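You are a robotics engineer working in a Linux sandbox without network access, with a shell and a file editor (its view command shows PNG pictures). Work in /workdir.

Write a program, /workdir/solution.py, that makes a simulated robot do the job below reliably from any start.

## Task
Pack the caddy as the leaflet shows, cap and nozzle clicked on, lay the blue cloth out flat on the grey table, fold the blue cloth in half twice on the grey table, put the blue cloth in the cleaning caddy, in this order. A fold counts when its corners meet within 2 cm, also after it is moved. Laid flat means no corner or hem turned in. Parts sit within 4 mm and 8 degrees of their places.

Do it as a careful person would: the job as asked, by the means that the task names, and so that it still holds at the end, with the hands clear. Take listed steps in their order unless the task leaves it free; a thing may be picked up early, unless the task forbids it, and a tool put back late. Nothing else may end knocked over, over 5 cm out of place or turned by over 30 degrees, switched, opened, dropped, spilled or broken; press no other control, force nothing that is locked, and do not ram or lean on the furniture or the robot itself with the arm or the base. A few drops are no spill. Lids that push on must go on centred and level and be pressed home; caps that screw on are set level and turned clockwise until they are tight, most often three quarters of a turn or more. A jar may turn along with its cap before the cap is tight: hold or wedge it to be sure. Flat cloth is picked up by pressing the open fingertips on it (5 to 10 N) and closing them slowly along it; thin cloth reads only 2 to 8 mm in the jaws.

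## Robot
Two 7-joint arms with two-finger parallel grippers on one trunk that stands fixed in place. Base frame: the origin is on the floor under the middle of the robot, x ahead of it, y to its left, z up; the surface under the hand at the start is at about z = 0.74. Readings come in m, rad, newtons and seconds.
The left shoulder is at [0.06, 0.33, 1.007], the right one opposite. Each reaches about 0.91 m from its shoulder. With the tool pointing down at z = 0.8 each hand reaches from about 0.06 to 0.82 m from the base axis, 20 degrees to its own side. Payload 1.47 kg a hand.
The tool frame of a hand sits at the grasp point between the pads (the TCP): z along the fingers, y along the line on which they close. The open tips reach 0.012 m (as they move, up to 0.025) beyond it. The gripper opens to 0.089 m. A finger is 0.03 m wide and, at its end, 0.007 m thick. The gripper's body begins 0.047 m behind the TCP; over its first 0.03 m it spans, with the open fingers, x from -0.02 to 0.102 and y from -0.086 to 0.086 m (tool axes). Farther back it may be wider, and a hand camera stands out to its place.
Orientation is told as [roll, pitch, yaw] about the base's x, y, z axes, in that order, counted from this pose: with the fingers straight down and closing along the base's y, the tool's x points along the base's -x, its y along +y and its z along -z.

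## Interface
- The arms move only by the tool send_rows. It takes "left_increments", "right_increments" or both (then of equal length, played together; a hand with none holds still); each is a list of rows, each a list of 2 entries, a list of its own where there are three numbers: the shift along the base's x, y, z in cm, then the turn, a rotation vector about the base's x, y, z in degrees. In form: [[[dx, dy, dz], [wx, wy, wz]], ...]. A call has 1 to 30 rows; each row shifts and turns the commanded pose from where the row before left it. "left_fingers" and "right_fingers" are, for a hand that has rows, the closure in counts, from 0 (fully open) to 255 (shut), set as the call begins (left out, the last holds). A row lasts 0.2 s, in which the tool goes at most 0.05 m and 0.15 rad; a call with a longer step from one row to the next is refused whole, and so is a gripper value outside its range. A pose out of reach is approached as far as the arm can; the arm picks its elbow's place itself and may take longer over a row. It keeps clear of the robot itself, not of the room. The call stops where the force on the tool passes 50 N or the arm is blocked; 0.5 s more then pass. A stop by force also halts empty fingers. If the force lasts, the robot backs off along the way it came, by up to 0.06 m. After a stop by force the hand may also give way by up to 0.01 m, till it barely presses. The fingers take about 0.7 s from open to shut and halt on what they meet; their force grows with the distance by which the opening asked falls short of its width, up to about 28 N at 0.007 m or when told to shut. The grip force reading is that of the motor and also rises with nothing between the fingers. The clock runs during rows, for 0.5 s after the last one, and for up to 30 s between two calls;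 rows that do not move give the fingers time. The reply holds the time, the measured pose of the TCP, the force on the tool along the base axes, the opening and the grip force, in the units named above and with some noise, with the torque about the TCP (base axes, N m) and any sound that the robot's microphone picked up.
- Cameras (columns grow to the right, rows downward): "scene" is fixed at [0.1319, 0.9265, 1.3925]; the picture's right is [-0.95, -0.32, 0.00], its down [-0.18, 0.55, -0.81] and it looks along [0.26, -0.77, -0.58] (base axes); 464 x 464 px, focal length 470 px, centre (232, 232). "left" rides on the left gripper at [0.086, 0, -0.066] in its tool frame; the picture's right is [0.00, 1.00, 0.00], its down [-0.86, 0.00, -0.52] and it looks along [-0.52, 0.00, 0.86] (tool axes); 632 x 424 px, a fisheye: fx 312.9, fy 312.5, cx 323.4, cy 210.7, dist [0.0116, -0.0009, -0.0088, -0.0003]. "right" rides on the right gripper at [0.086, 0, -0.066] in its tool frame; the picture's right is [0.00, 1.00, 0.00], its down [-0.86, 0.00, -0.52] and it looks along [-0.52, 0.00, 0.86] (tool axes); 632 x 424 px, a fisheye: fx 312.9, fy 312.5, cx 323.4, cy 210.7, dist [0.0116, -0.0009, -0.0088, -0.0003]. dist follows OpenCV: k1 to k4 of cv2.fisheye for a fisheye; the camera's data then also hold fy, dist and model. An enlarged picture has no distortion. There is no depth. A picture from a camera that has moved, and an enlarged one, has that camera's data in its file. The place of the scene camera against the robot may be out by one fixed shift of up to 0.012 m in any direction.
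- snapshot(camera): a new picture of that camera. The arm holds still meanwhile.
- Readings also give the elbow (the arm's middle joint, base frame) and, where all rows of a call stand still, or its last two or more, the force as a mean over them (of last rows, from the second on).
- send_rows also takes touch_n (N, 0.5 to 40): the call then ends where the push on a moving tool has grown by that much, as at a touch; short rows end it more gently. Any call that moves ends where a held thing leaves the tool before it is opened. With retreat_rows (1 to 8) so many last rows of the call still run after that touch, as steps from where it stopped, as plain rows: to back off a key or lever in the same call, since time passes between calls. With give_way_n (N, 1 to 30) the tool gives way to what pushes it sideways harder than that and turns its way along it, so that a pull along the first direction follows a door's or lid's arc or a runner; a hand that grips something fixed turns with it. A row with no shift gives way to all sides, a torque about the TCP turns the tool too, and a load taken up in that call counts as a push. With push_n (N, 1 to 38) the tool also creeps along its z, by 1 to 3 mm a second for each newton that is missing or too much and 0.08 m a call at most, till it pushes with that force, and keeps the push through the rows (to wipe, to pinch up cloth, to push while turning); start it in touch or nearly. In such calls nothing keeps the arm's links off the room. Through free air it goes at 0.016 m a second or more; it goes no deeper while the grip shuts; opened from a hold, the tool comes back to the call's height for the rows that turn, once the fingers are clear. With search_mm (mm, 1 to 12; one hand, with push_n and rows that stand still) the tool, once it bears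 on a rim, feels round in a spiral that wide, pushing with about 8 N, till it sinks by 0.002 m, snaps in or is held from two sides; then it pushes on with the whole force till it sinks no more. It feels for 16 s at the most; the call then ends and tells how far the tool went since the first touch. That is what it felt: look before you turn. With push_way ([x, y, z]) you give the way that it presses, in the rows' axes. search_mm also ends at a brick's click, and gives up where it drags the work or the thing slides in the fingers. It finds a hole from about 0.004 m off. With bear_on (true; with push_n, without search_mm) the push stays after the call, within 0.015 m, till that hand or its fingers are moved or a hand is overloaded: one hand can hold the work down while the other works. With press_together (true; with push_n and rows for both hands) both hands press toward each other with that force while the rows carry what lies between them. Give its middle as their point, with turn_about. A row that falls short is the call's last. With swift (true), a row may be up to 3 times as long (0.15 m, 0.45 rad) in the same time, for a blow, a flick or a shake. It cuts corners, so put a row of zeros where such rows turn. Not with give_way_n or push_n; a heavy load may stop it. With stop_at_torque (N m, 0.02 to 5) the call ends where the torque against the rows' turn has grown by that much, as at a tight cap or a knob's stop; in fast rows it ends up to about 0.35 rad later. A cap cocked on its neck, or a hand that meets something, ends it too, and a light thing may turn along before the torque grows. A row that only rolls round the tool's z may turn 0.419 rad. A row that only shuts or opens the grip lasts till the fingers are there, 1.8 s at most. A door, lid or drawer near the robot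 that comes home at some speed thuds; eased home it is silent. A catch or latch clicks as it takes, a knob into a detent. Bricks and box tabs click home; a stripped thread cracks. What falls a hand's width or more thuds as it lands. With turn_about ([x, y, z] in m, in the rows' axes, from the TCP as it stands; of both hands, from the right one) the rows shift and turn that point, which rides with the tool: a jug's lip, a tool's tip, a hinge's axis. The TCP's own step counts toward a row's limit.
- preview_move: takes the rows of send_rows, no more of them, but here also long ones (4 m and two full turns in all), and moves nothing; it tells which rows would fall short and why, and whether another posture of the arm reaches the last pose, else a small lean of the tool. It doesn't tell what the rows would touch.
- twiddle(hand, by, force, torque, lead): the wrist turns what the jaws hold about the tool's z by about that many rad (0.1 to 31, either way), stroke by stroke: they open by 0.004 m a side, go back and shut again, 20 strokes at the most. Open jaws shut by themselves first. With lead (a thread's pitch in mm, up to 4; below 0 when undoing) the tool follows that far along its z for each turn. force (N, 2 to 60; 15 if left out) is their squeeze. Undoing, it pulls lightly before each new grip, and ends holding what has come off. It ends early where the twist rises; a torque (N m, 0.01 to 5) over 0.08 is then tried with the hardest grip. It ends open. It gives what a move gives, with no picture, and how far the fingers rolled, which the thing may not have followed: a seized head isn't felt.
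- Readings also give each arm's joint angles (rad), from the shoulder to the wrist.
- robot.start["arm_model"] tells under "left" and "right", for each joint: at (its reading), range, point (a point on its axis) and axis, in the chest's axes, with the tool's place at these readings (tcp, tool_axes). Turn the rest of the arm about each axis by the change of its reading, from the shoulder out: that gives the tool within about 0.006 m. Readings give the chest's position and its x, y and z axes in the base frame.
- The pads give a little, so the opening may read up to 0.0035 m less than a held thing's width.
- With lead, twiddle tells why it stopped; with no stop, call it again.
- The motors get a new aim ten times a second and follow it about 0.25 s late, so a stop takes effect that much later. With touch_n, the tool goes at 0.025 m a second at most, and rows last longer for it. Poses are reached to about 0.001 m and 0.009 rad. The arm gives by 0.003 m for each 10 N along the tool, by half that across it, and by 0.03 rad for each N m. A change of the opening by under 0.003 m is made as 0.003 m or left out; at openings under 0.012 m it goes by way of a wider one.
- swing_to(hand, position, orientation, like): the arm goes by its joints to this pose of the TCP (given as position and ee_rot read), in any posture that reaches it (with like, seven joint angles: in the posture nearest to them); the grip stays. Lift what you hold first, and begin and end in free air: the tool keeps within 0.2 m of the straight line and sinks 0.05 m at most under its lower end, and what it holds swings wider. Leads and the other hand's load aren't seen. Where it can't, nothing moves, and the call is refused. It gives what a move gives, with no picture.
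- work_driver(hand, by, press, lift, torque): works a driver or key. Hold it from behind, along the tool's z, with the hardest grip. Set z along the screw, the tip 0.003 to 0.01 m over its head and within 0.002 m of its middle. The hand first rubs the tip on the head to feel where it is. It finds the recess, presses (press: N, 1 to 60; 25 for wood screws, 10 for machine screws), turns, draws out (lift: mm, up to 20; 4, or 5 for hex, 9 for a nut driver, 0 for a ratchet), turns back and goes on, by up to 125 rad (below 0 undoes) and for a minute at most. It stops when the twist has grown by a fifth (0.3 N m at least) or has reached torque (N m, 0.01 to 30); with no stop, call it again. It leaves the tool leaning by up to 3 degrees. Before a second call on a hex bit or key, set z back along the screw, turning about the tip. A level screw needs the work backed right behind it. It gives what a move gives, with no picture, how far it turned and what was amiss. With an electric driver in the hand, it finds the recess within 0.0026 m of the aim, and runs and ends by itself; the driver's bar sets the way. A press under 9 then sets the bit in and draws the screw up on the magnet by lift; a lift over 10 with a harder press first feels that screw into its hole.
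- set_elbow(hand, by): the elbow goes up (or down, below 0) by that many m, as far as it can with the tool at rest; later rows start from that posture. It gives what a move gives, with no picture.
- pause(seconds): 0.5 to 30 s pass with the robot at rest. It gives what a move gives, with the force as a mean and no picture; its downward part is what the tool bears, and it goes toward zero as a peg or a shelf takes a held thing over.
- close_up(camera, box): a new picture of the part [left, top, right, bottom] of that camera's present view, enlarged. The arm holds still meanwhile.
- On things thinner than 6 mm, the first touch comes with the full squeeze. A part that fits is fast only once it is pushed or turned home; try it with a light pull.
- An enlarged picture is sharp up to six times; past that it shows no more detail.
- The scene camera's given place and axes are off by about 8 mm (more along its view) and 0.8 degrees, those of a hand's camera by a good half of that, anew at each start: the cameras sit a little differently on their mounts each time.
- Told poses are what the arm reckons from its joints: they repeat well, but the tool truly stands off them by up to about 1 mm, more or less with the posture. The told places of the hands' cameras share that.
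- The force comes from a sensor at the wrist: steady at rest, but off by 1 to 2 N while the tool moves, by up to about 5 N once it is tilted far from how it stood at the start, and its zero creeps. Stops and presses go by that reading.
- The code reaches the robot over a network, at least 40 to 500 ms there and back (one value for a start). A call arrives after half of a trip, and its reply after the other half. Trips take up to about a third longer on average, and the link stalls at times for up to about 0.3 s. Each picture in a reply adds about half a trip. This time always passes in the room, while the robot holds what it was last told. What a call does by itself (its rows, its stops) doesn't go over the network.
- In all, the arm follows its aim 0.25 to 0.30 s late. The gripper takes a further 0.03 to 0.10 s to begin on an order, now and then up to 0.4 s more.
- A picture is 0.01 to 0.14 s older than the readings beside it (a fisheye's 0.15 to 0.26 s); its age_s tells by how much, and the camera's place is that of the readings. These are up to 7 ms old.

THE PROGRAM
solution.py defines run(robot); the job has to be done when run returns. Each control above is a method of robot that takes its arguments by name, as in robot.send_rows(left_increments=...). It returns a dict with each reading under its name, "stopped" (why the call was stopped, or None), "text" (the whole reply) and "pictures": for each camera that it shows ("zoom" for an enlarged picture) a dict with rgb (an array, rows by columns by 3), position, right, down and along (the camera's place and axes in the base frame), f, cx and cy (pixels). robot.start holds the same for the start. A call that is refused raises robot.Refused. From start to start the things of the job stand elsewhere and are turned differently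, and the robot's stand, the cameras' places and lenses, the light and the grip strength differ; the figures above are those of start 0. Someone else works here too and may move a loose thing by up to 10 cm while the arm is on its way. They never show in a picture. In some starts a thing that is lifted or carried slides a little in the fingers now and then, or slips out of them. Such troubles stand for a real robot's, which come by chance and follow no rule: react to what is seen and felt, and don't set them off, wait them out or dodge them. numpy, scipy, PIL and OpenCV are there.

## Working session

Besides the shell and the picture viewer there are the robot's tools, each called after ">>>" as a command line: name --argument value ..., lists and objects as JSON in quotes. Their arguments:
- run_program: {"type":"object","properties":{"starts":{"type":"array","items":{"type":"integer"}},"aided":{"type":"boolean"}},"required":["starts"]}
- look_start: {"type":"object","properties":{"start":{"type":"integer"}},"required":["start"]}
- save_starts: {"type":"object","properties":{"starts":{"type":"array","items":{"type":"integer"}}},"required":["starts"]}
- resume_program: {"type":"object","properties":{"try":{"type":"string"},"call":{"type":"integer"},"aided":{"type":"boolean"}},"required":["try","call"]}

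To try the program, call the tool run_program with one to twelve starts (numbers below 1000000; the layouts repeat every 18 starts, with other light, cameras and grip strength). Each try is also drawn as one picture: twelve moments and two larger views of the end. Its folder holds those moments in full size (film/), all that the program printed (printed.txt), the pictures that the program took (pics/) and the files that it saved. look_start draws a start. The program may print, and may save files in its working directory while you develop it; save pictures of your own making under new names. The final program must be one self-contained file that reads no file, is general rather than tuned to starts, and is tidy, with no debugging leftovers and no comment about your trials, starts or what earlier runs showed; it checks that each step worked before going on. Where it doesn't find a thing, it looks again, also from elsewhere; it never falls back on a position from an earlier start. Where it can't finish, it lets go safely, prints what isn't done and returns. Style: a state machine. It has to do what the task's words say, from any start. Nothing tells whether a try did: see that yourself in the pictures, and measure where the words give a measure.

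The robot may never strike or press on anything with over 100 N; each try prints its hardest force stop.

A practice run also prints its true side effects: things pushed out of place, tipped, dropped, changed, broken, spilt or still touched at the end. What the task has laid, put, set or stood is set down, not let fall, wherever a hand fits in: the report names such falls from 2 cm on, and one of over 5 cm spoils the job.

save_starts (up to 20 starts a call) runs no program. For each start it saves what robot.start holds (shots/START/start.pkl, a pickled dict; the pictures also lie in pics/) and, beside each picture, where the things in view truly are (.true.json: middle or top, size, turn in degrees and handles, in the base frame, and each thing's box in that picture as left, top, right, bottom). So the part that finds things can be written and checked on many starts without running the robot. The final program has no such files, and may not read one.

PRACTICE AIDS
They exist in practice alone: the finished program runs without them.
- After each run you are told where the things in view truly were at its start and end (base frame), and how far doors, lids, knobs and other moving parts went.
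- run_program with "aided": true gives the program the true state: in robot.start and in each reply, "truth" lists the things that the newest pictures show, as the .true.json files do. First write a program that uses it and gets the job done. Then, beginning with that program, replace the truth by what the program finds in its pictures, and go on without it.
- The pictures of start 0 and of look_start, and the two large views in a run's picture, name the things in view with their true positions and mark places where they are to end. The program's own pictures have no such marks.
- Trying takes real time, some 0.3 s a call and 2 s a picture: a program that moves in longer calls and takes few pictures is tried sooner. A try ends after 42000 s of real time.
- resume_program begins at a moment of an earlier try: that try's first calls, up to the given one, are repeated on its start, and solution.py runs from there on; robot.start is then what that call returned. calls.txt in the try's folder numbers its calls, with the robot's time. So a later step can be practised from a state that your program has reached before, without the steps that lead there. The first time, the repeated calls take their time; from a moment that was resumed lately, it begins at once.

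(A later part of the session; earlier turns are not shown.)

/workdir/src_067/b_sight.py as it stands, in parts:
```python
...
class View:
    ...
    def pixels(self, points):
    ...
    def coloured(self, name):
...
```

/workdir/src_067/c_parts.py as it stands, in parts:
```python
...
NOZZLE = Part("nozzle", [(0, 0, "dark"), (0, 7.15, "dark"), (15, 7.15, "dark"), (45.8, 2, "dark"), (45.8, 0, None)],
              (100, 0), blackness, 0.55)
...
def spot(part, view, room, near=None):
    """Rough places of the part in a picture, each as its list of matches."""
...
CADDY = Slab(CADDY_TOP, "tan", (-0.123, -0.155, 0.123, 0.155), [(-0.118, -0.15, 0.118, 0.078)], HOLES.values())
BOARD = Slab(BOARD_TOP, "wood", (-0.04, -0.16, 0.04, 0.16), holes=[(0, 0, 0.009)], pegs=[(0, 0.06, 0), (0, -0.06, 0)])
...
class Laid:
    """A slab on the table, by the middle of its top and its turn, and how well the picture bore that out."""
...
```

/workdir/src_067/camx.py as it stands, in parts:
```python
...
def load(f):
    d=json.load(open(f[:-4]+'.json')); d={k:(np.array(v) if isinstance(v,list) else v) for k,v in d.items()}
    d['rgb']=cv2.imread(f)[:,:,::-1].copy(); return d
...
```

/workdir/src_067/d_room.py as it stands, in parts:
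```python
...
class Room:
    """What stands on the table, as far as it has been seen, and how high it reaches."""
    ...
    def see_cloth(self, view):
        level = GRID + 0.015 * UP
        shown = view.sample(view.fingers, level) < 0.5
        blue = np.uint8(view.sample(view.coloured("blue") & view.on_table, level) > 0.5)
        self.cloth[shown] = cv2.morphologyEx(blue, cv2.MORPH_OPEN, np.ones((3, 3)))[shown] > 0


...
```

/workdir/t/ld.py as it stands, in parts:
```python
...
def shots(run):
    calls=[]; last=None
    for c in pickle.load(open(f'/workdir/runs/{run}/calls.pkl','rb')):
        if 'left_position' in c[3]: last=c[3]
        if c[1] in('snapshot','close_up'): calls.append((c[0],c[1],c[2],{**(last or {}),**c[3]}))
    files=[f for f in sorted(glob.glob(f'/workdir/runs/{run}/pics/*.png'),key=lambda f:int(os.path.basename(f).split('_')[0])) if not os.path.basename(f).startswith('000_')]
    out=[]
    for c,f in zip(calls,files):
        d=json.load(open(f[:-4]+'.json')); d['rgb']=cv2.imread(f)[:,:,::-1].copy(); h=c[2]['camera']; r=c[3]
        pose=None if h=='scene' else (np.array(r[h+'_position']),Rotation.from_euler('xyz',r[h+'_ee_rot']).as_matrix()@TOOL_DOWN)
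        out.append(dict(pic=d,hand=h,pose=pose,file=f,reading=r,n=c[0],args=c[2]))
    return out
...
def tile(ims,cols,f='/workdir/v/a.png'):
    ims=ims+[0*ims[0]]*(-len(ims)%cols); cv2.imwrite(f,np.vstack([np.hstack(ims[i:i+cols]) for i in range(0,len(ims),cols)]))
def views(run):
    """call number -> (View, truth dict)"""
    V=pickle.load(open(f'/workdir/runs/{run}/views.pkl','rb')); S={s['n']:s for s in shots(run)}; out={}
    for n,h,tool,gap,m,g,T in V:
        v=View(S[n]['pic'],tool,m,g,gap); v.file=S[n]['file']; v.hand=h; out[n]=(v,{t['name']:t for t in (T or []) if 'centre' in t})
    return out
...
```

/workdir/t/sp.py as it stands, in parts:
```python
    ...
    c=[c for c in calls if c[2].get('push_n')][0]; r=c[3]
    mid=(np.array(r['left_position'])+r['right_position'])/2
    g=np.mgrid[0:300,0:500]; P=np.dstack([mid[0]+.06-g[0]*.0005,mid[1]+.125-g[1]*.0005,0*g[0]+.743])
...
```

View /workdir/v/b.png

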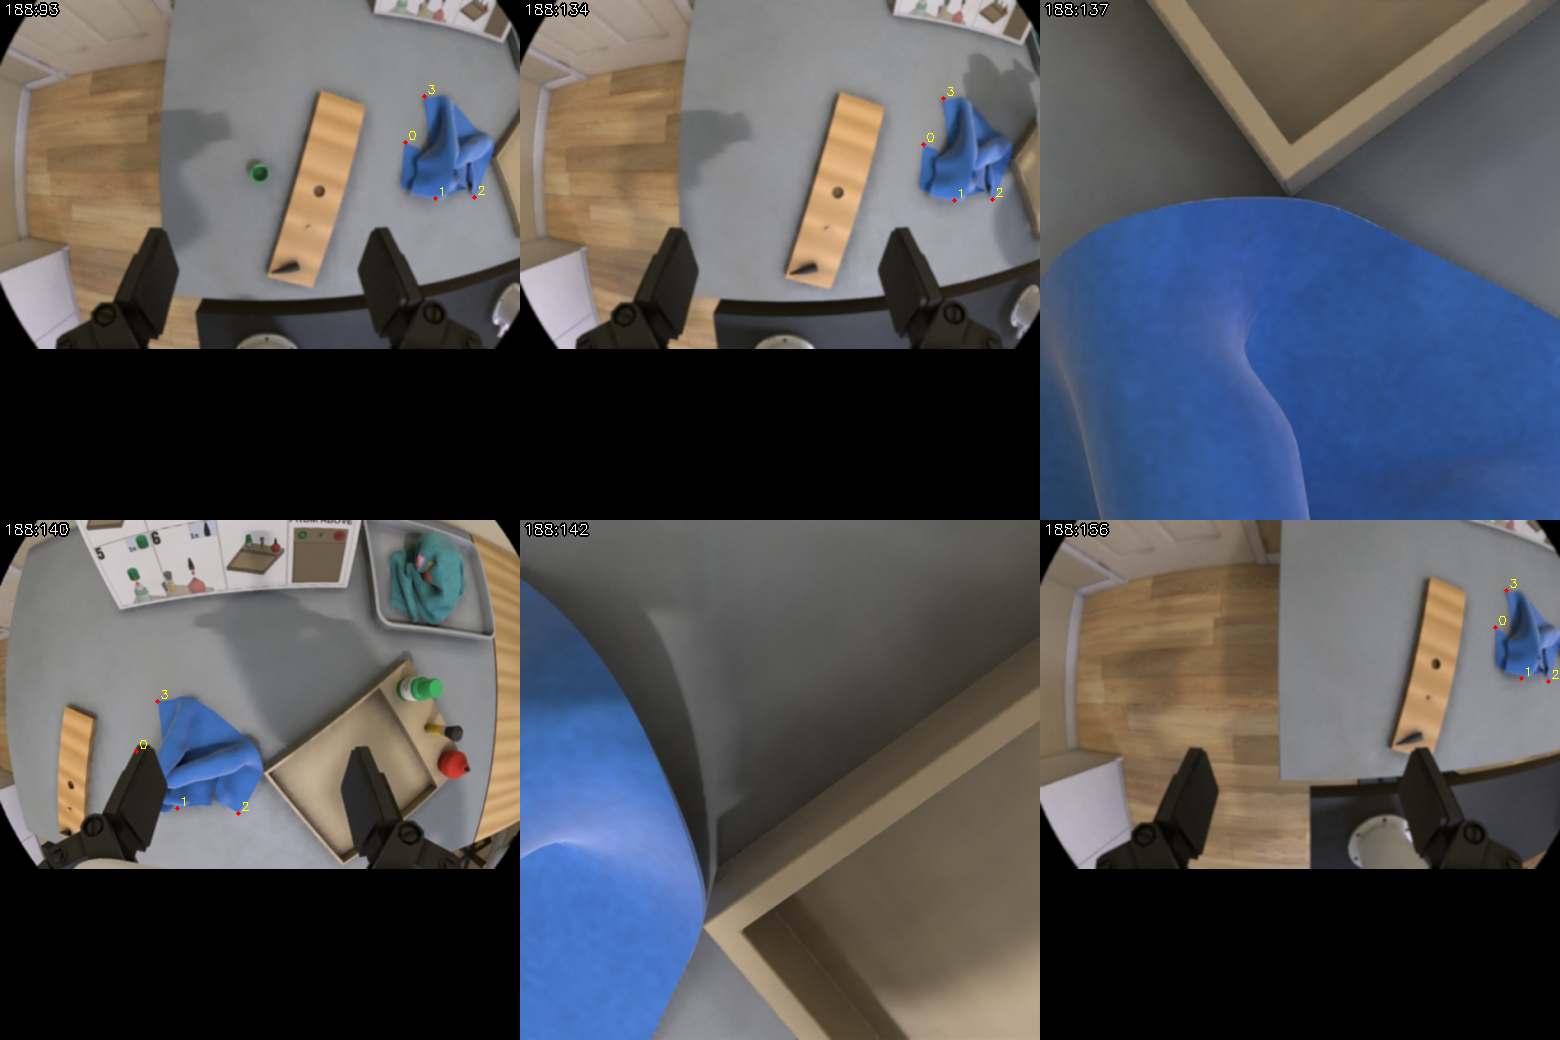

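View /workdir/v/a.png

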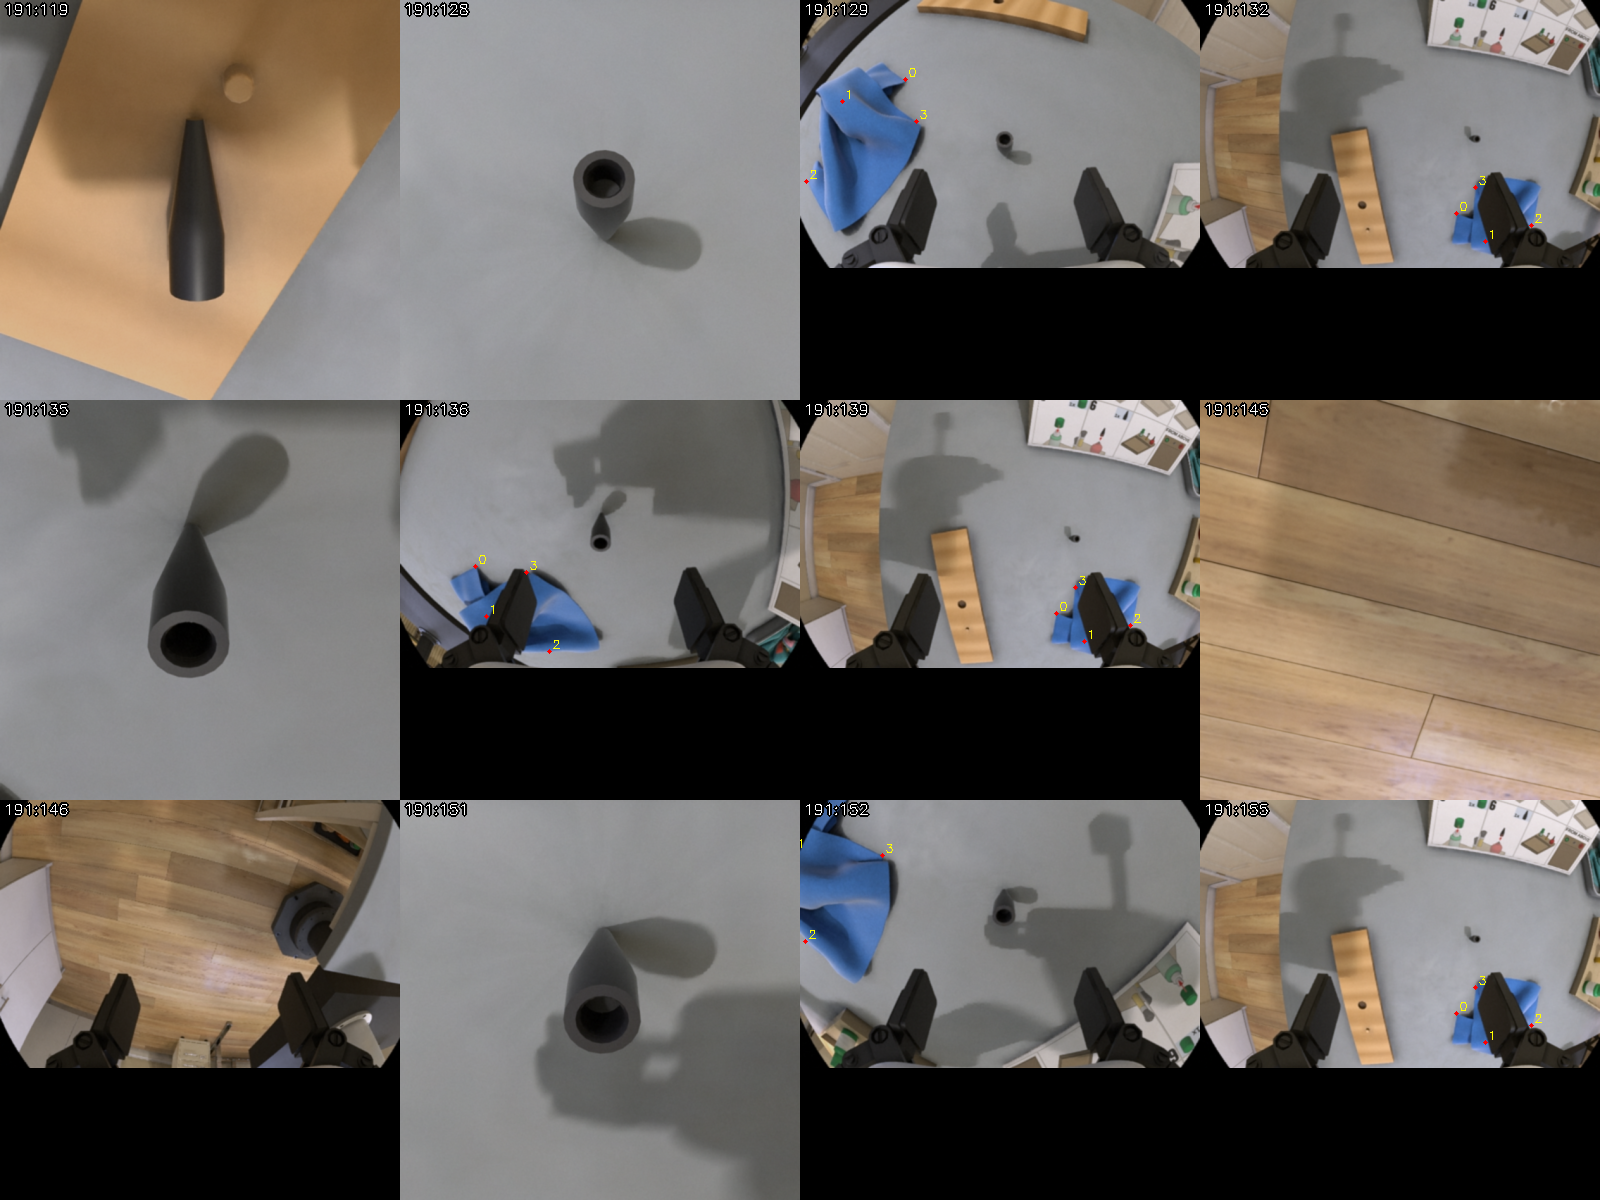

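```bash
cd /workdir && cat src/e_plan.py; sed -n 1,140p src/b_sight.py; cat t/mock.py; sed -n 138,150p runs/067_start191/calls.txt | cut -c1-200
```

```text
# ---------------------------------------------------------------- how to carry a part

STAND_OFF = 0.065
ENTRY = {SPRAY: 0.024, BRUSH: 0.024, BLOWER: 0.024, CAP: 0.024, NOZZLE: 0.01}
BASES = {CAP: (SPRAY, 0.083), NOZZLE: (BLOWER, 0.085)}


class Grip:
    """A way to hold a part: the angle of its top from the back of the hand towards the camera (degrees), the height
    on the part that lies between the pads, how far behind the tips and towards the camera that is (mm), and a cost."""

    def __init__(self, slant, height, depth, shift=0.0, cost=0.0):
        self.slant, self.cost = np.radians(slant), cost
        self.height, self.depth, self.shift = height / 1000, depth / 1000, shift / 1000

    def width(self, part):
        """The part's greatest width between the pads."""
        beyond = np.linspace(0, part.length, 50) - self.height
        behind = self.depth + beyond * np.cos(self.slant)
        between = (np.abs(self.shift + beyond * np.sin(self.slant)) < 0.015) & (behind > 0) & (behind < 0.038)
        return 2 * max(part.radius_at(self.height + by) for by in beyond[between])

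    def poses(self, placed):
        """Tool poses all round the part that hold it so, with the jaws closing nearly level."""
        axis = placed.axis
        first = unit(np.cross(axis, UP if abs(axis[2]) < 0.95 else heading(0)))
        turns = np.arange(24)[:, None] * np.pi / 12
        y = np.cos(turns) * first + np.sin(turns) * np.cross(axis, first)
        x = np.sin(self.slant) * axis + np.cos(self.slant) * np.cross(axis, y)
        R = np.dstack([x, y, np.cross(x, y)])
        R = R[(np.abs(y[:, 2]) < 0.3) & (R[:, 2, 2] < 0.2) & (x[:, 2] > -0.8)]
        return placed.at(self.height) - R @ [self.shift, 0, tip_length(self.width(placed.part)) - self.depth], R


GRIPS = {
    SPRAY: [Grip(0, 66, 11), Grip(40, 60, 15), Grip(70, 52, 11), Grip(90, 50, 15), Grip(-90, 50, 15)],
    BLOWER: [Grip(0, 50, 12), Grip(40, 50, 15), Grip(65, 50, 16), Grip(82.6, 50, 18), Grip(-82.6, 50, 18)],
    BRUSH: [Grip(38, 54, 12), Grip(50, 58, 14), Grip(65, 58, 14), Grip(72, 60, 4.5, cost=0.5), Grip(88, 60, 8.5),
            Grip(-88, 60, 8.5)],
    CAP: [Grip(0, 19, 11), Grip(35, 20, 7, cost=0.2), Grip(75, 19, 8.5), Grip(90, 17, 12), Grip(-90, 15, 12),
          Grip(160, 12, 9, -5), Grip(-110, 14, 7, -3), Grip(180, 13, 13), Grip(90, 28, 12, cost=0.4),
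          Grip(90, 2, 12, cost=0.4), Grip(-90, 28, 12, cost=0.4), Grip(-90, 2, 12, cost=0.4)],
    NOZZLE: [Grip(-45, 13, 4.6, -10.4), Grip(100, 12, 6.5), Grip(-100, 12, 6.5), Grip(0, 12, 8),
             Grip(100, 0, 8.5, cost=0.3), Grip(-100, 0, 8.5, cost=0.3), Grip(-60, 11, 5.9, -11.6, 0.2),
             Grip(100, 32, 3.2, cost=0.6), Grip(-100, 32, 3.2, cost=0.6)]}


@dataclass
class Hold:
    """A hand at a part: its pose, its joints, how wide it can open there, and what speaks against it."""
    p: np.ndarray
    R: np.ndarray
    q: np.ndarray
    opening: float
    cost: float


@dataclass
class Transfer:
    """One trip of a part: to its seat, or to a free spot where the other hand or another grip takes over."""
    hand: str
    grip: Grip
    pick: Hold
    place: Hold
    target: Placed
    final: bool
    cost: float


def seat_of(part, room):
    """Where the part belongs."""
    if part in BASES:
        base, height = room.parts[BASES[part][0]], BASES[part][1]
        return Placed(part, base.at(height + part.length / 2), base.axis)
    hole = room.slabs[CADDY].place([*HOLES[part][:2], 0])
    return Placed(part, at_height(hole, HOLE_FLOOR + part.length / 2), UP)


def stand_off(p, R, rise=0.0):
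    return p - STAND_OFF * R[..., 2] + rise * UP


class Planner:
    """Finds the cheapest chain of one or two trips that brings a part to its seat."""

    def __init__(self, body, room, part, failed=()):
        self.body, self.part, self.failed = body, part, failed
        self.heights = room.heights((part,), max(0.74, room.parts[part].centre[0] + 0.07))
        self.obstacles = Obstacles(self.heights)
        self.at_seat = Obstacles(room.heights(but=(part, BASES[part][0]))) if part in BASES else self.obstacles
        self.seat = seat_of(part, room)
        self.seats = {(hand, grip): self.holds(hand, grip, [self.seat], self.at_seat, ENTRY[part])[0]
                      for hand, grip in product(HANDS, GRIPS[part])}

    def holds(self, hand, grip, places, obstacles, rise=0.0):
        """For each place of the part, the ways in which that hand can hold it there."""
        poses = [grip.poses(placed) for placed in places]
        owner = np.repeat(np.arange(len(places)), [len(p) for p, _ in poses])
        p, R = (np.concatenate(column) for column in zip(*poses))
        arm, width, found = self.body.arms[hand], grip.width(self.part), [[] for _ in places]
        (fingers, rest), (wide, wide_rest) = (hand_shape(width, width + extra) for extra in (0.009, 0.02))
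        wrists, opposite = p - 0.25 * R[..., 2], self.body.arms[other(hand)].shoulder
        keep = ((np.linalg.norm(wrists - arm.shoulder, axis=1) < 0.73) & (np.hypot(*(wrists - opposite).T[:2]) > 0.25)
                & ((wrists[:, 0] > 0.17) | (np.abs(wrists[:, 1]) > 0.5)))
        p, R, owner = p[keep], R[keep], owner[keep]
        short = np.maximum(-obstacles.clearance(p, R, fingers, 0.0025), 0) / np.maximum(-R[:, 2, 2], 0.01)
        p = p - (short + 0.001 * (short > 0))[:, None] * R[..., 2]
        keep = (short < 0.55 * grip.depth - 0.001) & (obstacles.clearance(p, R, rest, 0.008) > 0.004)
        p, R, owner, short = p[keep], R[keep], owner[keep], short[keep]
        q, back = arm.postures(p, R), stand_off(p, R, rise)
        slack = np.minimum(arm.slack(q), arm.slack(arm.postures(back, R)))
        height = np.minimum(obstacles.arm_clearance(arm, q), obstacles.clearance(p, R, wide_rest, 0.02) + 0.01)
        roomy = (obstacles.clearance(p, R, wide, 0.008) > -0.0005) & (obstacles.clearance(p, R, wide_rest, 0.008) > 0)
        cost = (3 * np.clip(0.3 - slack, 0, 1) + 15 * np.clip(0.04 - height, 0, 0.04) + 0.5 * ~roomy
                + 0.2 * np.arccos(np.clip(-R[:, 2, 2], -1, 1)) + 1.5 * np.abs(R[:, 2, 1])
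                + 2.5 * np.clip(0.45 - q[:, 5], 0, 0.4) + 2 * short / grip.depth)
        for other_hand, place, turned in self.failed:
            alike = (np.linalg.norm(p - place, axis=1) < 0.03) & ((R * turned).sum((1, 2)) > 2.8)
            cost += 2.5 * alike * (other_hand == hand)
        for i in np.flatnonzero((slack > 0.03) & (obstacles.arm_clearance(arm, q) > 0)):
            found[owner[i]].append(Hold(p[i], R[i], q[i], width + (0.02 if roomy[i] else 0.009), cost[i]))
        return found

    def trip(self, hand, grip, picks, places, target, extra=0.0):
        now = self.body.joints(hand)
        trips = [Transfer(hand, grip, pick, place, target, target is self.seat, extra + grip.cost + pick.cost
                          + place.cost + 0.04 * (np.abs(pick.q - now).sum() + np.abs(pick.q - place.q).sum()))
                 for pick, place in product(picks, places)]
        return min(trips, key=lambda trip: trip.cost, default=None)

    def free_spots(self):
        """A few well spread places on the bare table between the arms, with a cost for being hemmed in."""
        x, y = GRID[..., 0], GRID[..., 1]
        room = CELL * cv2.distanceTransform(np.uint8((self.heights < TABLE + 0.002) & (x > NEAR_EDGE)), cv2.DIST_L2, 5)
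        merit = np.minimum(room, 0.1) - 0.15 * np.abs(y) - 0.2 * np.clip(x - 0.5, 0, 1)
        merit[(room < self.part.length / 2 + 0.015) | (x < NEAR_EDGE + 0.065) | (np.abs(y) > 0.3)] = -1
        spots = []
        while merit.max() > -1 and len(spots) < 10:
            cell = np.unravel_index(merit.argmax(), merit.shape)
            spots.append((GRID[cell], 6 * max(0.0, 0.09 - room[cell])))
            merit[np.linalg.norm(GRID - GRID[cell], axis=-1) < 0.06] = -1
        return spots

    def stopovers(self):
        """Ways to leave the part on the table, each with the cost of getting it from there to its seat."""
        tilts = [tilt for tilt in self.part.tilts if tilt < 3 and (tilt > 1 or self.part.radius > 0.013)]
        axes = [np.cos(tilt) * UP + np.sin(tilt) * heading(azimuth)
                for tilt in tilts for azimuth in (np.arange(12) * np.pi / 6 if tilt else (0.0,))]
        pairs = list(product(self.free_spots(), axes))
        places = [Placed(self.part, spot + self.part.rise(axis) * UP, axis) for (spot, _), axis in pairs]
        costs = np.full(len(places), np.inf)
        for (hand, grip), seats in self.seats.items():
            for i, picks in enumerate(self.holds(hand, grip, places, self.obstacles) if seats and places else ()):
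                best = [min(holds, key=lambda hold: hold.cost) for holds in (picks, seats) if holds]
                if picks:
                    onward = grip.cost + best[0].cost + best[1].cost + 0.04 * np.abs(best[0].q - best[1].q).sum()
                    costs[i] = min(costs[i], 0.6 + onward + pairs[i][0][1])
        return [(placed, cost) for placed, cost in zip(places, costs) if cost < np.inf]

    def plan(self, placed, patience):
        """The next trip for the part; the less patience is left, the more a stopover counts against it."""
        picks = {key: self.holds(*key, [placed], self.obstacles)[0] for key in self.seats}
        trips = [self.trip(*key, picks[key], self.seats[key], self.seat) for key in self.seats]
        if min((trip.cost for trip in trips if trip), default=np.inf) > 1.0:
            stopovers = self.stopovers()
            for key in (key for key in self.seats if picks[key] and stopovers):
                holds = self.holds(*key, [target for target, _ in stopovers], self.obstacles)
                trips += [self.trip(*key, picks[key], places, target, cost + 2.0 * (1 - patience))
                          for places, (target, cost) in zip(holds, stopovers)]
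        return min((trip for trip in trips if trip), key=lambda trip: trip.cost, default=None)

    def onward(self, trip, to_seat):
        """A new end for a trip whose part is in the hand already."""
        ends = [(self.seat, 0.0 if to_seat else 9.0, self.seats[trip.hand, trip.grip])]
        stopovers = self.stopovers()
        if stopovers:
            holds = self.holds(trip.hand, trip.grip, [target for target, _ in stopovers], self.obstacles)
            ends += [(*stopover, places) for stopover, places in zip(stopovers, holds)]
        here = replace(trip.pick, q=self.body.joints(trip.hand))
        trips = [self.trip(trip.hand, trip.grip, [here], places, target, cost) for target, cost, places in ends]
        return min((trip for trip in trips if trip), key=lambda trip: trip.cost, default=None)


# ---------------------------------------------------------------- the cameras

class View:
    """A picture with the geometry of the camera that took it; the grey table reads 1 in each colour."""

    def __init__(self, picture, tool=None, mount=np.zeros(6), grey=np.ones(3), gap=FULL_GAP):
        self.rgb = cv2.GaussianBlur(np.float32(picture["rgb"]), (0, 0), 0.7) / np.float32(grey)
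        self.origin = np.array(picture["position"], float)
        self.axes = np.array([picture["right"], picture["down"], picture["along"]], float)
        self.centre = np.array([picture["cx"], picture["cy"]], float)
        self.focal = np.array([picture["f"], picture.get("fy", picture["f"])], float)
        self.fisheye = np.array(picture["dist"], float) if picture.get("model") == "fisheye" else None
        self.size = np.array(self.rgb.shape[1::-1])
        self.tool, self.gap = tool, gap
        if tool is not None:
            self.origin = self.origin + tool[1] @ mount[:3]
            self.axes = self.axes @ turn(tool[1] @ mount[3:]).T

    def bend(self, theta):
        return theta * np.polyval(np.r_[self.fisheye[::-1], 1.0], theta ** 2)

    def pixels(self, points):
        q = (np.asarray(points, float) - self.origin) @ self.axes.T
        if self.fisheye is None:
            flat = q[..., :2] / np.maximum(q[..., 2:], 1e-3)
        else:
            radius = np.maximum(np.linalg.norm(q[..., :2], axis=-1, keepdims=True), 1e-9)
            flat = q[..., :2] / radius * self.bend(np.minimum(np.arctan2(radius, q[..., 2:]), 1.45))
        return self.centre + self.focal * flat

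    def rays(self, pixels):
        flat = (np.asarray(pixels, float) - self.centre) / self.focal
        if self.fisheye is not None:
            radius = np.maximum(np.linalg.norm(flat, axis=-1, keepdims=True), 1e-9)
            theta = radius.copy()
            for _ in range(4):
                theta += radius - self.bend(theta)
            flat = flat / radius * np.tan(np.minimum(theta, 1.5))
        return unit(np.concatenate([flat, np.ones_like(flat[..., :1])], axis=-1) @ self.axes)

    def on_level(self, pixels, z):
        rays = self.rays(pixels)
        return self.origin + rays * ((z - self.origin[2]) / np.minimum(rays[..., 2:], -1e-3))

    def sample(self, image, points):
        """The image's values where the points appear; not a number outside the picture."""
        pixels = np.float32(self.pixels(points))
        grid = pixels.reshape(-1, pixels.shape[-2], 2)
        values = cv2.remap(np.float32(image), grid[..., 0], grid[..., 1], cv2.INTER_LINEAR,
                           borderMode=cv2.BORDER_CONSTANT, borderValue=[np.nan] * 4)
        return values.reshape(pixels.shape[:-1] + image.shape[2:])

    def grain(self, point):
        """The width of a pixel at that point."""
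        return float(np.linalg.norm(point - self.origin) / self.focal[0])

    @cached_property
    def hsv(self):
        return cv2.cvtColor(self.rgb, cv2.COLOR_RGB2HSV)

    def coloured(self, name):
        hue, saturation, value = cv2.split(self.hsv)
        metre = self.focal[0] / max(self.origin[2] - 0.8, 0.08)
        if name == "dark":
            around = cv2.morphologyEx(value, cv2.MORPH_CLOSE, np.ones((int(0.035 * metre),) * 2))
            limit = 0.52 * np.minimum(around, 1.15 * np.median(value[self.on_table | (value > 0.5)]))
            return (value < limit) & (saturation * value < 0.09) & self.on_table
        if name == "white":
            around = cv2.morphologyEx(value, cv2.MORPH_OPEN, np.ones((int(0.04 * metre),) * 2))
            warm = (hue > 15) & (hue < 65) & (saturation > 0.08) & (value > 0.6)
            return (saturation < 0.24) & (warm | (value > 1.2 * np.maximum(around, 0.85)))
        (low, high), (pale, strong) = COLOURS[name]
        return ((hue - low) % 360 < high - low) & (saturation > pale) & (saturation < strong) & (value > 0.15)

    @cached_property
    def on_table(self):
        """Where the picture looks at the part of the table that the job is done on."""
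        coarse = np.dstack(np.meshgrid(*(np.arange(1.5, length, 4) for length in self.size)))
        x, y, _ = cv2.split(cv2.resize(np.float32(self.on_level(coarse, TABLE)), tuple(self.size)))
        return (x > NEAR_EDGE + 0.002) & (x < FAR_EDGE) & (np.abs(y) < 0.72)

    @cached_property
    def fingers(self):
        """Where the hand's own fingers and body stand in the picture."""
        mask = np.zeros(self.rgb.shape[:2], np.uint8)
        if self.tool is None:
            return mask > 0
        tip, inner = tip_length(self.gap), self.gap / 2
        boxes = [((inner, inner + 0.009), (tip - 0.042, tip)), ((inner, inner + 0.036), (tip - 0.075, tip - 0.04))]
        for side, (ys, zs) in product((-1, 1), boxes):
            corners = np.array(list(product((-0.016, 0.016), side * np.array(ys), zs)))
            pixels = self.pixels(self.tool[0] + corners @ self.tool[1].T)
            cv2.fillConvexPoly(mask, cv2.convexHull(np.int32(np.clip(pixels, -5000, 5000))), 1)
        return mask > 0


COLOURS = {"green": ((105, 158), (0.17, 1.1)), "red": ((-12, 14), (0.5, 1.1)), "blue": ((203, 235), (0.3, 1.1)),
           "tan": ((27, 46), (0.2, 0.44)), "wood": ((22, 64), (0.3, 0.75)), "yellow": ((37, 52), (0.72, 1.1))}


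def table_grey(view):
    """The colour that the bare table has in a picture taken from above it."""
    rgb = view.rgb[40:260, 120:-120].reshape(-1, 3)
    plain = rgb[(rgb.min(1) > 0.74 * rgb.max(1)) & (rgb.max(1) > 60)]
    chroma = plain / plain.sum(1, keepdims=True)
    off = np.linalg.norm(chroma - np.median(chroma, 0), axis=1)
    return np.median(plain[off <= np.median(off)], 0)


def across_view(view, points, tangents, outward):
    """Normals of edges as the camera sees them, to the side of outward."""
    normals = unit(np.cross(tangents, points - view.origin))
    return normals * np.sign((normals * outward).sum(-1, keepdims=True))


def edge_offsets(view, image, points, normals, reach):
    """How far along each normal the image falls most steeply, and by how much over three pixels."""
    grain = view.grain(points.mean(0))
    count = int(np.clip(2 * reach / grain, 8, 60))
    steps = np.linspace(-reach, reach, count + 1)
    probes = points[:, None] + steps[:, None] * normals[:, None]
    half = max(1.5 * grain, reach / count) * normals[:, None]
    fall = np.nan_to_num(view.sample(image, probes - half) - view.sample(image, probes + half))
    best = (fall * (1 - 0.4 * (steps / reach) ** 2)).argmax(1)
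    rows, inner = np.arange(len(points)), np.clip(best, 1, count - 1)
    before, peak, after = fall[rows, inner - 1], fall[rows, inner], fall[rows, inner + 1]
    fine = np.clip((before - after) / np.minimum(2 * (before - 2 * peak + after), -1e-6), -1, 1)
    return steps[inner] + fine * (steps[1] - steps[0]), np.where(best == inner, peak, 0.0)


def edge_equations(view, image, points, normals, pivot, reach, contrast=0.06):
    """Linear equations for the shift and turn that take a model's edges onto the picture's."""
    offsets, fall = edge_offsets(view, image, points, normals, reach)
    rays = unit(points + offsets[:, None] * normals - view.origin)
    planes = unit(normals - (normals * rays).sum(1, keepdims=True) * rays)
    rows = np.c_[planes, np.cross(points - pivot, planes)]
    return rows, ((view.origin - points) * planes).sum(1), np.clip(fall / contrast - 1, 0, 1)

__name__='x'; exec(open('/workdir/t/free.py').read())
for f in ('g_pack','h_fold','i_run'): exec(compile(open('/workdir/src/%s.py'%f).read(),f,'exec'))
import copy,traceback
class Fake:
    class Refused(Exception): pass
    def __init__(s,n): s.start=pickle.load(open(f'/workdir/shots/{n}/start.pkl','rb')); s.r={k:v for k,v in s.start.items() if k!='pictures'}; s.arms={h:Arm(s.start,h) for h in HANDS}; s.hold=.003
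    def set(s,h,p,R):
        s.r[h+'_position']=list(p); s.r[h+'_ee_rot']=list(Rotation.from_matrix(R@TOOL_DOWN).as_euler('xyz')); q=s.arms[h].posture(p,R)
        if not np.isnan(q[0]): s.r[h+'_joint angles']=list(q)
    def send_rows(s,**k):
        s.r=dict(s.r)
        for h in HANDS:
            if h+'_increments' not in k: continue
            p=np.array(s.r[h+'_position']); R=Rotation.from_euler('xyz',s.r[h+'_ee_rot']).as_matrix()@TOOL_DOWN
            for d,w in k[h+'_increments']:
                assert np.linalg.norm(d)<=5.001 and np.linalg.norm(w)<=8.6,(d,w); p=p+np.array(d)/100; R=turn(np.radians(w))@R
            s.set(h,p,R)
            if h+'_fingers' in k: s.r[h+'_finger_gap']=max(FULL_GAP*(1-k[h+'_fingers']/255),s.hold)
        return {**s.r,'stopped':None,'text':''}
    def swing_to(s,hand,position,orientation,like): s.r=dict(s.r); s.set(hand,np.array(position),Rotation.from_euler('xyz',orientation).as_matrix()@TOOL_DOWN); return {**s.r,'stopped':None,'text':''}
    def snapshot(s,camera): return {'pictures':{camera:s.start['pictures'][camera]},'stopped':None,'text':''}
    def close_up(s,camera,box): return {'pictures':{'zoom':s.start['pictures'][camera]},'stopped':None,'text':''}
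def job(n):
    f=Fake(n); j=Folder(f); j.room=room_of(n)
    for h in HANDS:
        pic=f.start['pictures'][h]; j.cameras.mounts[h]=np.zeros(6); j.cameras.greys[h]=table_grey(View(pic)); j.cameras.lenses[h]=View(pic,j.body.pose(h),np.zeros(6),j.cameras.greys[h])
    return j
def go(j,f,*a):
    t=time.time()
    try: r=f(*a); print(f.__name__,'->',getattr(r,'__name__',r),'%.1fs'%(time.time()-t),end=' | '); return r
    except GiveUp as e: print(f.__name__,'GiveUp',e)
    except Exception: traceback.print_exc()
if sys.argv[0].endswith('mock.py'):
  for n in (0,1,8):
    j=job(n); O={h:Outline(j.cameras.lenses['left']) for h in HANDS}; j.after_packing()
    s=go(j,j.choose_hem,j.planner(),O)
    if j.hem:
        j.pinches={'right':j.pinches.get('right') or j.pinches['left']}; j.see_pinch=lambda *a:True; go(j,j.draw_clear); go(j,j.hang_cloth); go(j,j.draw_out)
    go(j,j.widen_gap); j.part=NOZZLE; j.room.parts[NOZZLE]=Placed(NOZZLE,at_height(j.room.slabs[BOARD].place([.05,0,0]),TABLE+NOZZLE.radius),heading(j.room.slabs[BOARD].yaw+np.pi/2)); go(j,j.make_room)
    j.body.move('right',*under_edge(.207,-.02,.745,38,.006),gap=0); go(j,j.hoist_folded); go(j,j.stow_folded); go(j,j.check_stowed); go(j,j.put_cloth_down); go(j,j.let_everything_go); print()
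138 349.8 s send_rows
139 350.0 s snapshot
140 355.4 s send_rows
141 360.6 s send_rows
142 360.8 s snapshot
143 371.0 s send_rows
144 373.4 s send_rows
145 373.6 s close_up
146 374.0 s snapshot
147 377.9 s send_rows
148 378.1 s snapshot
149 382.6 s send_rows
150 388.5 s send_rows
```

```bash
cd /workdir && python3 - <<'E'
exec(open('t/ld.py').read())
C=pickle.load(open('runs/067_start191/calls.pkl','rb'))
for c in C:
    if 120<=c[0]<=125 or 139<=c[0]<=148:
        r=c[3]; print(c[0],c[1],[k for k in c[2]],c[2].get('camera'),np.array(r.get('left_position',[])),np.array(r.get('right_position',[])),r.get('stopped'),np.array(r.get('right_force',[])), [l for l in r.get('text','').split('\n') if 'short' in l or 'meet' in l or 'reach' in l][:2])
V=views('067_start188')
for n in (93,134,156,16):
    v,T=V[n]; room=Room([np.array([.06,.33,1.007]),np.array([.06,-.33,1.007])]); room.slabs[BOARD]=Laid(BOARD,np.array([.3935,.2468,.758]),np.radians(74)); room.slabs[CADDY]=Laid(CADDY,np.array([.4487,-.3512,.769]),np.radians(216)); room.see_cloth(v)
    print(n,[(np.round(m[0].centre,3).tolist(),round(m[0].score,2)) for m in spot(NOZZLE,v,room)])
ims=[]
for n in (93,134,156,16):
    v,T=V[n]; c=v.pixels(np.array([.265,.3,.764])).astype(int); sl=np.s_[c[1]-30:c[1]+30,c[0]-30:c[0]+30]
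    im=np.uint8(np.clip(v.rgb*140,0,255))[:,:,::-1]; ims+=[cv2.resize(im[sl],(360,360),interpolation=cv2.INTER_NEAREST)]
for n in (93,134,156,16):
    v,T=V[n]; c=v.pixels(np.array([.265,.3,.764])).astype(int); sl=np.s_[c[1]-30:c[1]+30,c[0]-30:c[0]+30]
    ims+=[cv2.resize(np.uint8(255*v.coloured('dark')[sl])[...,None].repeat(3,2),(360,360),interpolation=cv2.INTER_NEAREST)]
tile(ims,4)
E
```

```text
120 send_rows ['right_increments', 'right_fingers'] None [0.2496 0.6393 1.0202] [0.3238 0.271  0.8148] None [ 0.1 -0.5 -0.1] []
121 send_rows ['right_increments', 'touch_n'] None [0.2496 0.6393 1.0203] [0.3251 0.2713 0.7859] None [ 0.1 -0.1  0.2] []
122 send_rows ['right_increments', 'right_fingers'] None [0.2496 0.6393 1.0203] [0.325  0.2713 0.7858] None [ 0.1 -0.2  0.1] []
123 send_rows ['right_increments'] None [0.2496 0.6393 1.0203] [0.565  0.0681 0.8125] None [ 0.1 -0.1 -0.1] []
124 send_rows ['right_increments', 'touch_n'] None [0.2496 0.6393 1.0202] [0.5647 0.0689 0.796 ] stopped in row 6 (right hand): the force on the tool changed by as much as was asked; the commanded pose now lies on the row's line, as far along as the tool got [ 0.1 -0.1  0.1] []
125 send_rows ['right_increments', 'right_fingers'] None [0.2496 0.6393 1.0203] [0.5648 0.0689 0.796 ] None [ 0.  -0.4  0.1] []
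139 snapshot ['camera'] left [] [] None [] []
140 send_rows ['left_increments', 'left_fingers'] None [0.25   0.6408 1.0206] [ 0.2499 -0.6398  1.0196] None [-0.2 -0.3  0.1] []
141 send_rows ['right_increments', 'right_fingers'] None [0.2501 0.6409 1.0207] [ 0.5406 -0.1502  1.058 ] None [-0.3  0.   0. ] []
142 snapshot ['camera'] right [] [] None [] []
143 send_rows ['right_increments', 'right_fingers'] None [0.2502 0.6408 1.0207] [ 0.2489 -0.6401  1.0203] None [-0.1 -0.2  0.1] []
144 send_rows ['left_increments', 'left_fingers'] None [0.2184 0.6686 0.8325] [ 0.2493 -0.64    1.0201] None [-0.2  0.   0. ] []
145 close_up ['camera', 'box'] left [] [] None [] []
146 snapshot ['camera'] left [] [] None [] []
147 send_rows ['left_increments', 'left_fingers'] None [0.3003 0.4704 1.0591] [ 0.2493 -0.64    1.0202] None [-0.1 -0.1 -0.1] []
148 snapshot ['camera'] left [] [] None [] []
93 [([0.267, 0.298, 0.764], np.float64(0.4)), ([0.477, 0.024, 0.746], np.float64(0.32)), ([0.269, 0.306, 0.764], np.float64(0.34))]
134 [([0.27, 0.288, 0.764], np.float64(0.34)), ([0.478, 0.024, 0.746], np.float64(0.31)), ([0.453, -0.14, 0.775], np.float64(0.66))]
156 [([0.269, 0.289, 0.764], np.float64(0.37))]
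16 [([0.462, -0.51, 0.751], np.float64(0.4)), ([0.756, 0.391, 0.746], np.float64(0.59)), ([0.486, -0.148, 0.746], np.float64(0.59)), ([0.586, 0.141, 0.746], np.float64(0.4))]Traceback (most recent call last):
  File "<stdin>", line 13, in <module>
cv2.error: OpenCV(4.12.0) /io/opencv/modules/imgproc/src/resize.cpp:4208: error: (-215:Assertion failed) !ssize.empty() in function 'resize'
```

View /workdir/v/a.png

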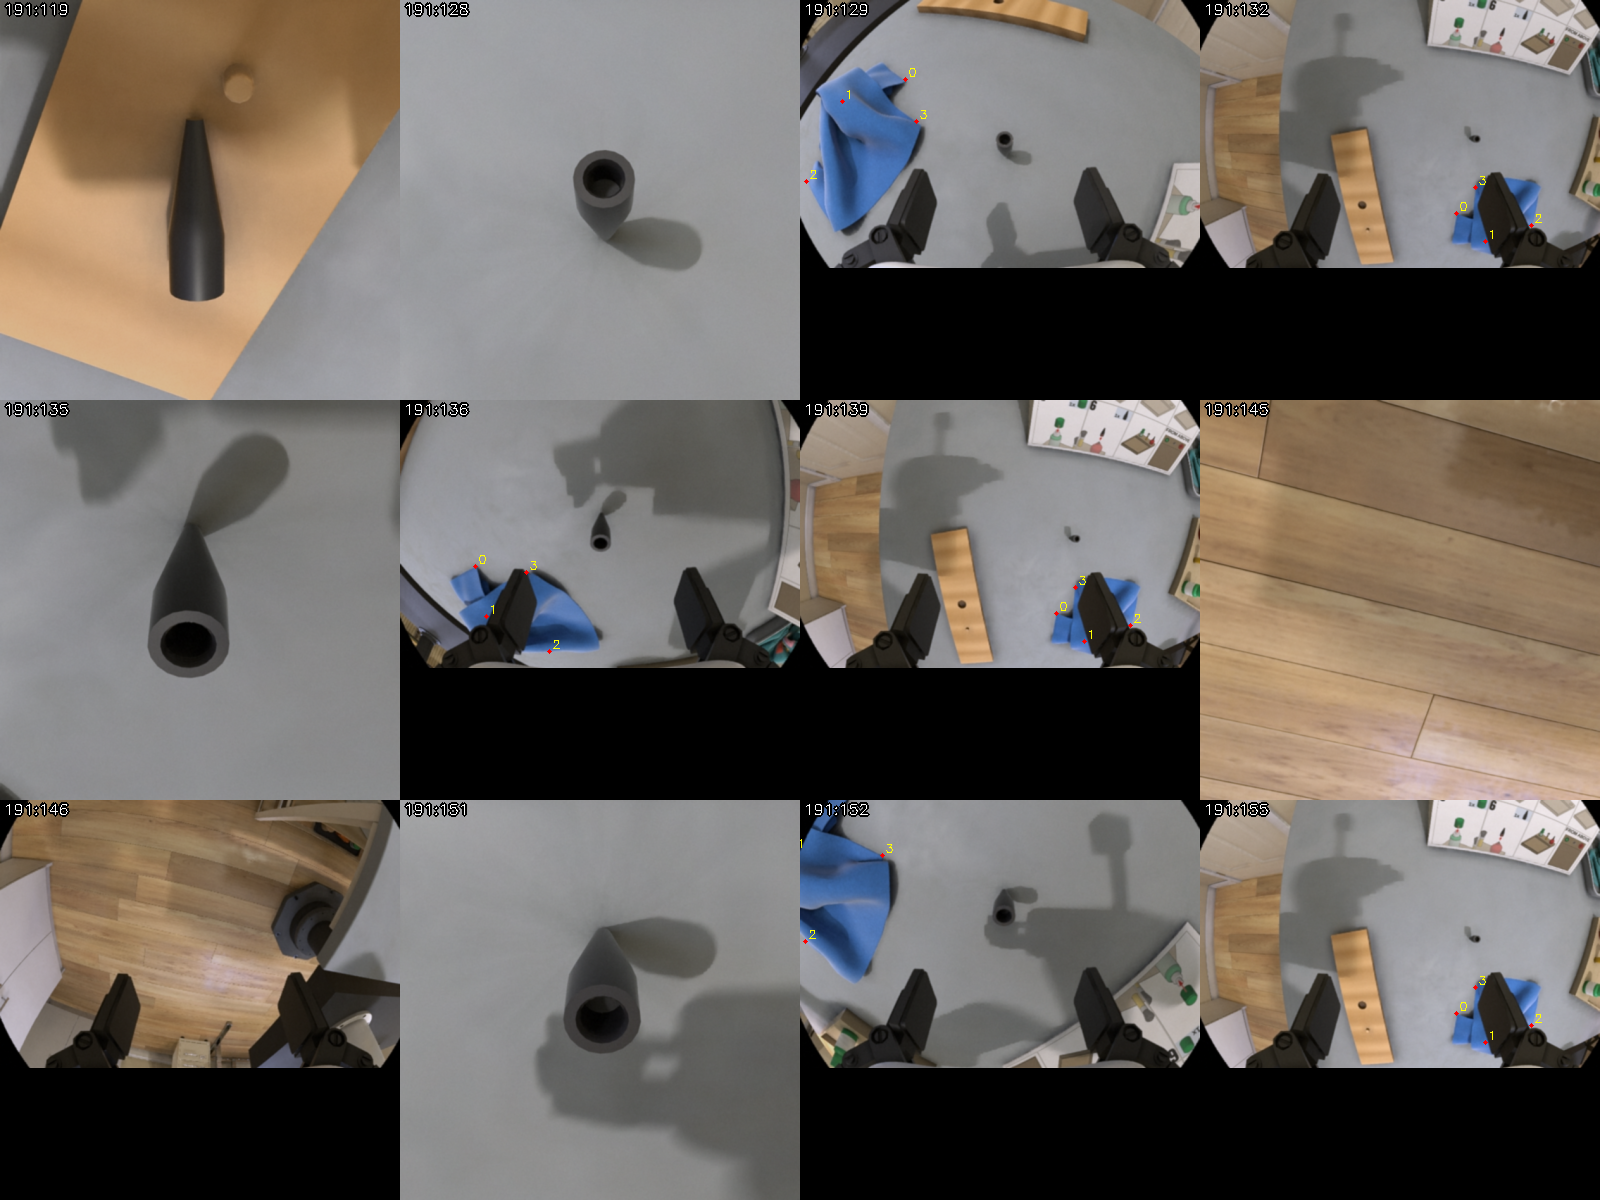

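```bash
cd /workdir; grep -n "NEAR_EDGE\s*[,=]\|FAR_EDGE\s*[,=]" src/a_base.py; python3 - <<'E'
import json,glob
for n in range(18):
    fs=glob.glob(f'shots/{n}/pics/*scene*.true.json')+glob.glob(f'shots/{n}/*scene*.true.json')
    T=json.load(open(fs[0]))
    T=T if isinstance(T,list) else T.get('things',T)
    if n==0: print([t['name'] for t in T])
    print(n,[{k:v for k,v in t.items() if k not in('box','name')} for t in T if 'table' in t['name']])
E
```

```text
25:NEAR_EDGE, FAR_EDGE = 0.2, 0.78
['cleaning caddy', 'screen spray', 'keyboard brush', 'air blower', 'spray cap', 'blower nozzle', 'blue cloth', 'grey table', 'cleaning caddy', 'parts board']
0 [{'top': [0.595, -0.085, 0.74], 'size': [1.19, 0.79], 'yaw': 90.0}]
1 [{'top': [0.595, 0.015, 0.74], 'size': [1.19, 0.79], 'yaw': 90.0}]
2 [{'top': [0.595, -0.085, 0.74], 'size': [1.19, 0.79], 'yaw': 90.0}]
3 [{'top': [0.595, -0.085, 0.74], 'size': [1.19, 0.79], 'yaw': 90.0}]
4 [{'top': [0.595, 0.015, 0.74], 'size': [1.19, 0.79], 'yaw': 90.0}]
5 [{'top': [0.595, 0.015, 0.74], 'size': [1.19, 0.79], 'yaw': 90.0}]
6 [{'top': [0.595, -0.085, 0.74], 'size': [1.19, 0.79], 'yaw': 90.0}]
7 [{'top': [0.595, -0.085, 0.74], 'size': [1.19, 0.79], 'yaw': 90.0}]
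8 [{'top': [0.595, -0.085, 0.74], 'size': [1.19, 0.79], 'yaw': 90.0}]
9 [{'top': [0.595, -0.035, 0.74], 'size': [1.19, 0.79], 'yaw': 90.0}]
10 [{'top': [0.595, -0.085, 0.74], 'size': [1.19, 0.79], 'yaw': 90.0}]
11 [{'top': [0.595, -0.085, 0.74], 'size': [1.19, 0.79], 'yaw': 90.0}]
12 [{'top': [0.595, -0.085, 0.74], 'size': [1.19, 0.79], 'yaw': 90.0}]
13 [{'top': [0.595, -0.085, 0.74], 'size': [1.19, 0.79], 'yaw': 90.0}]
14 [{'top': [0.595, 0.015, 0.74], 'size': [1.19, 0.79], 'yaw': 90.0}]
15 [{'top': [0.595, -0.085, 0.74], 'size': [1.19, 0.79], 'yaw': 90.0}]
16 [{'top': [0.595, -0.085, 0.74], 'size': [1.19, 0.79], 'yaw': 90.0}]
17 [{'top': [0.595, -0.085, 0.74], 'size': [1.19, 0.79], 'yaw': 90.0}]
```

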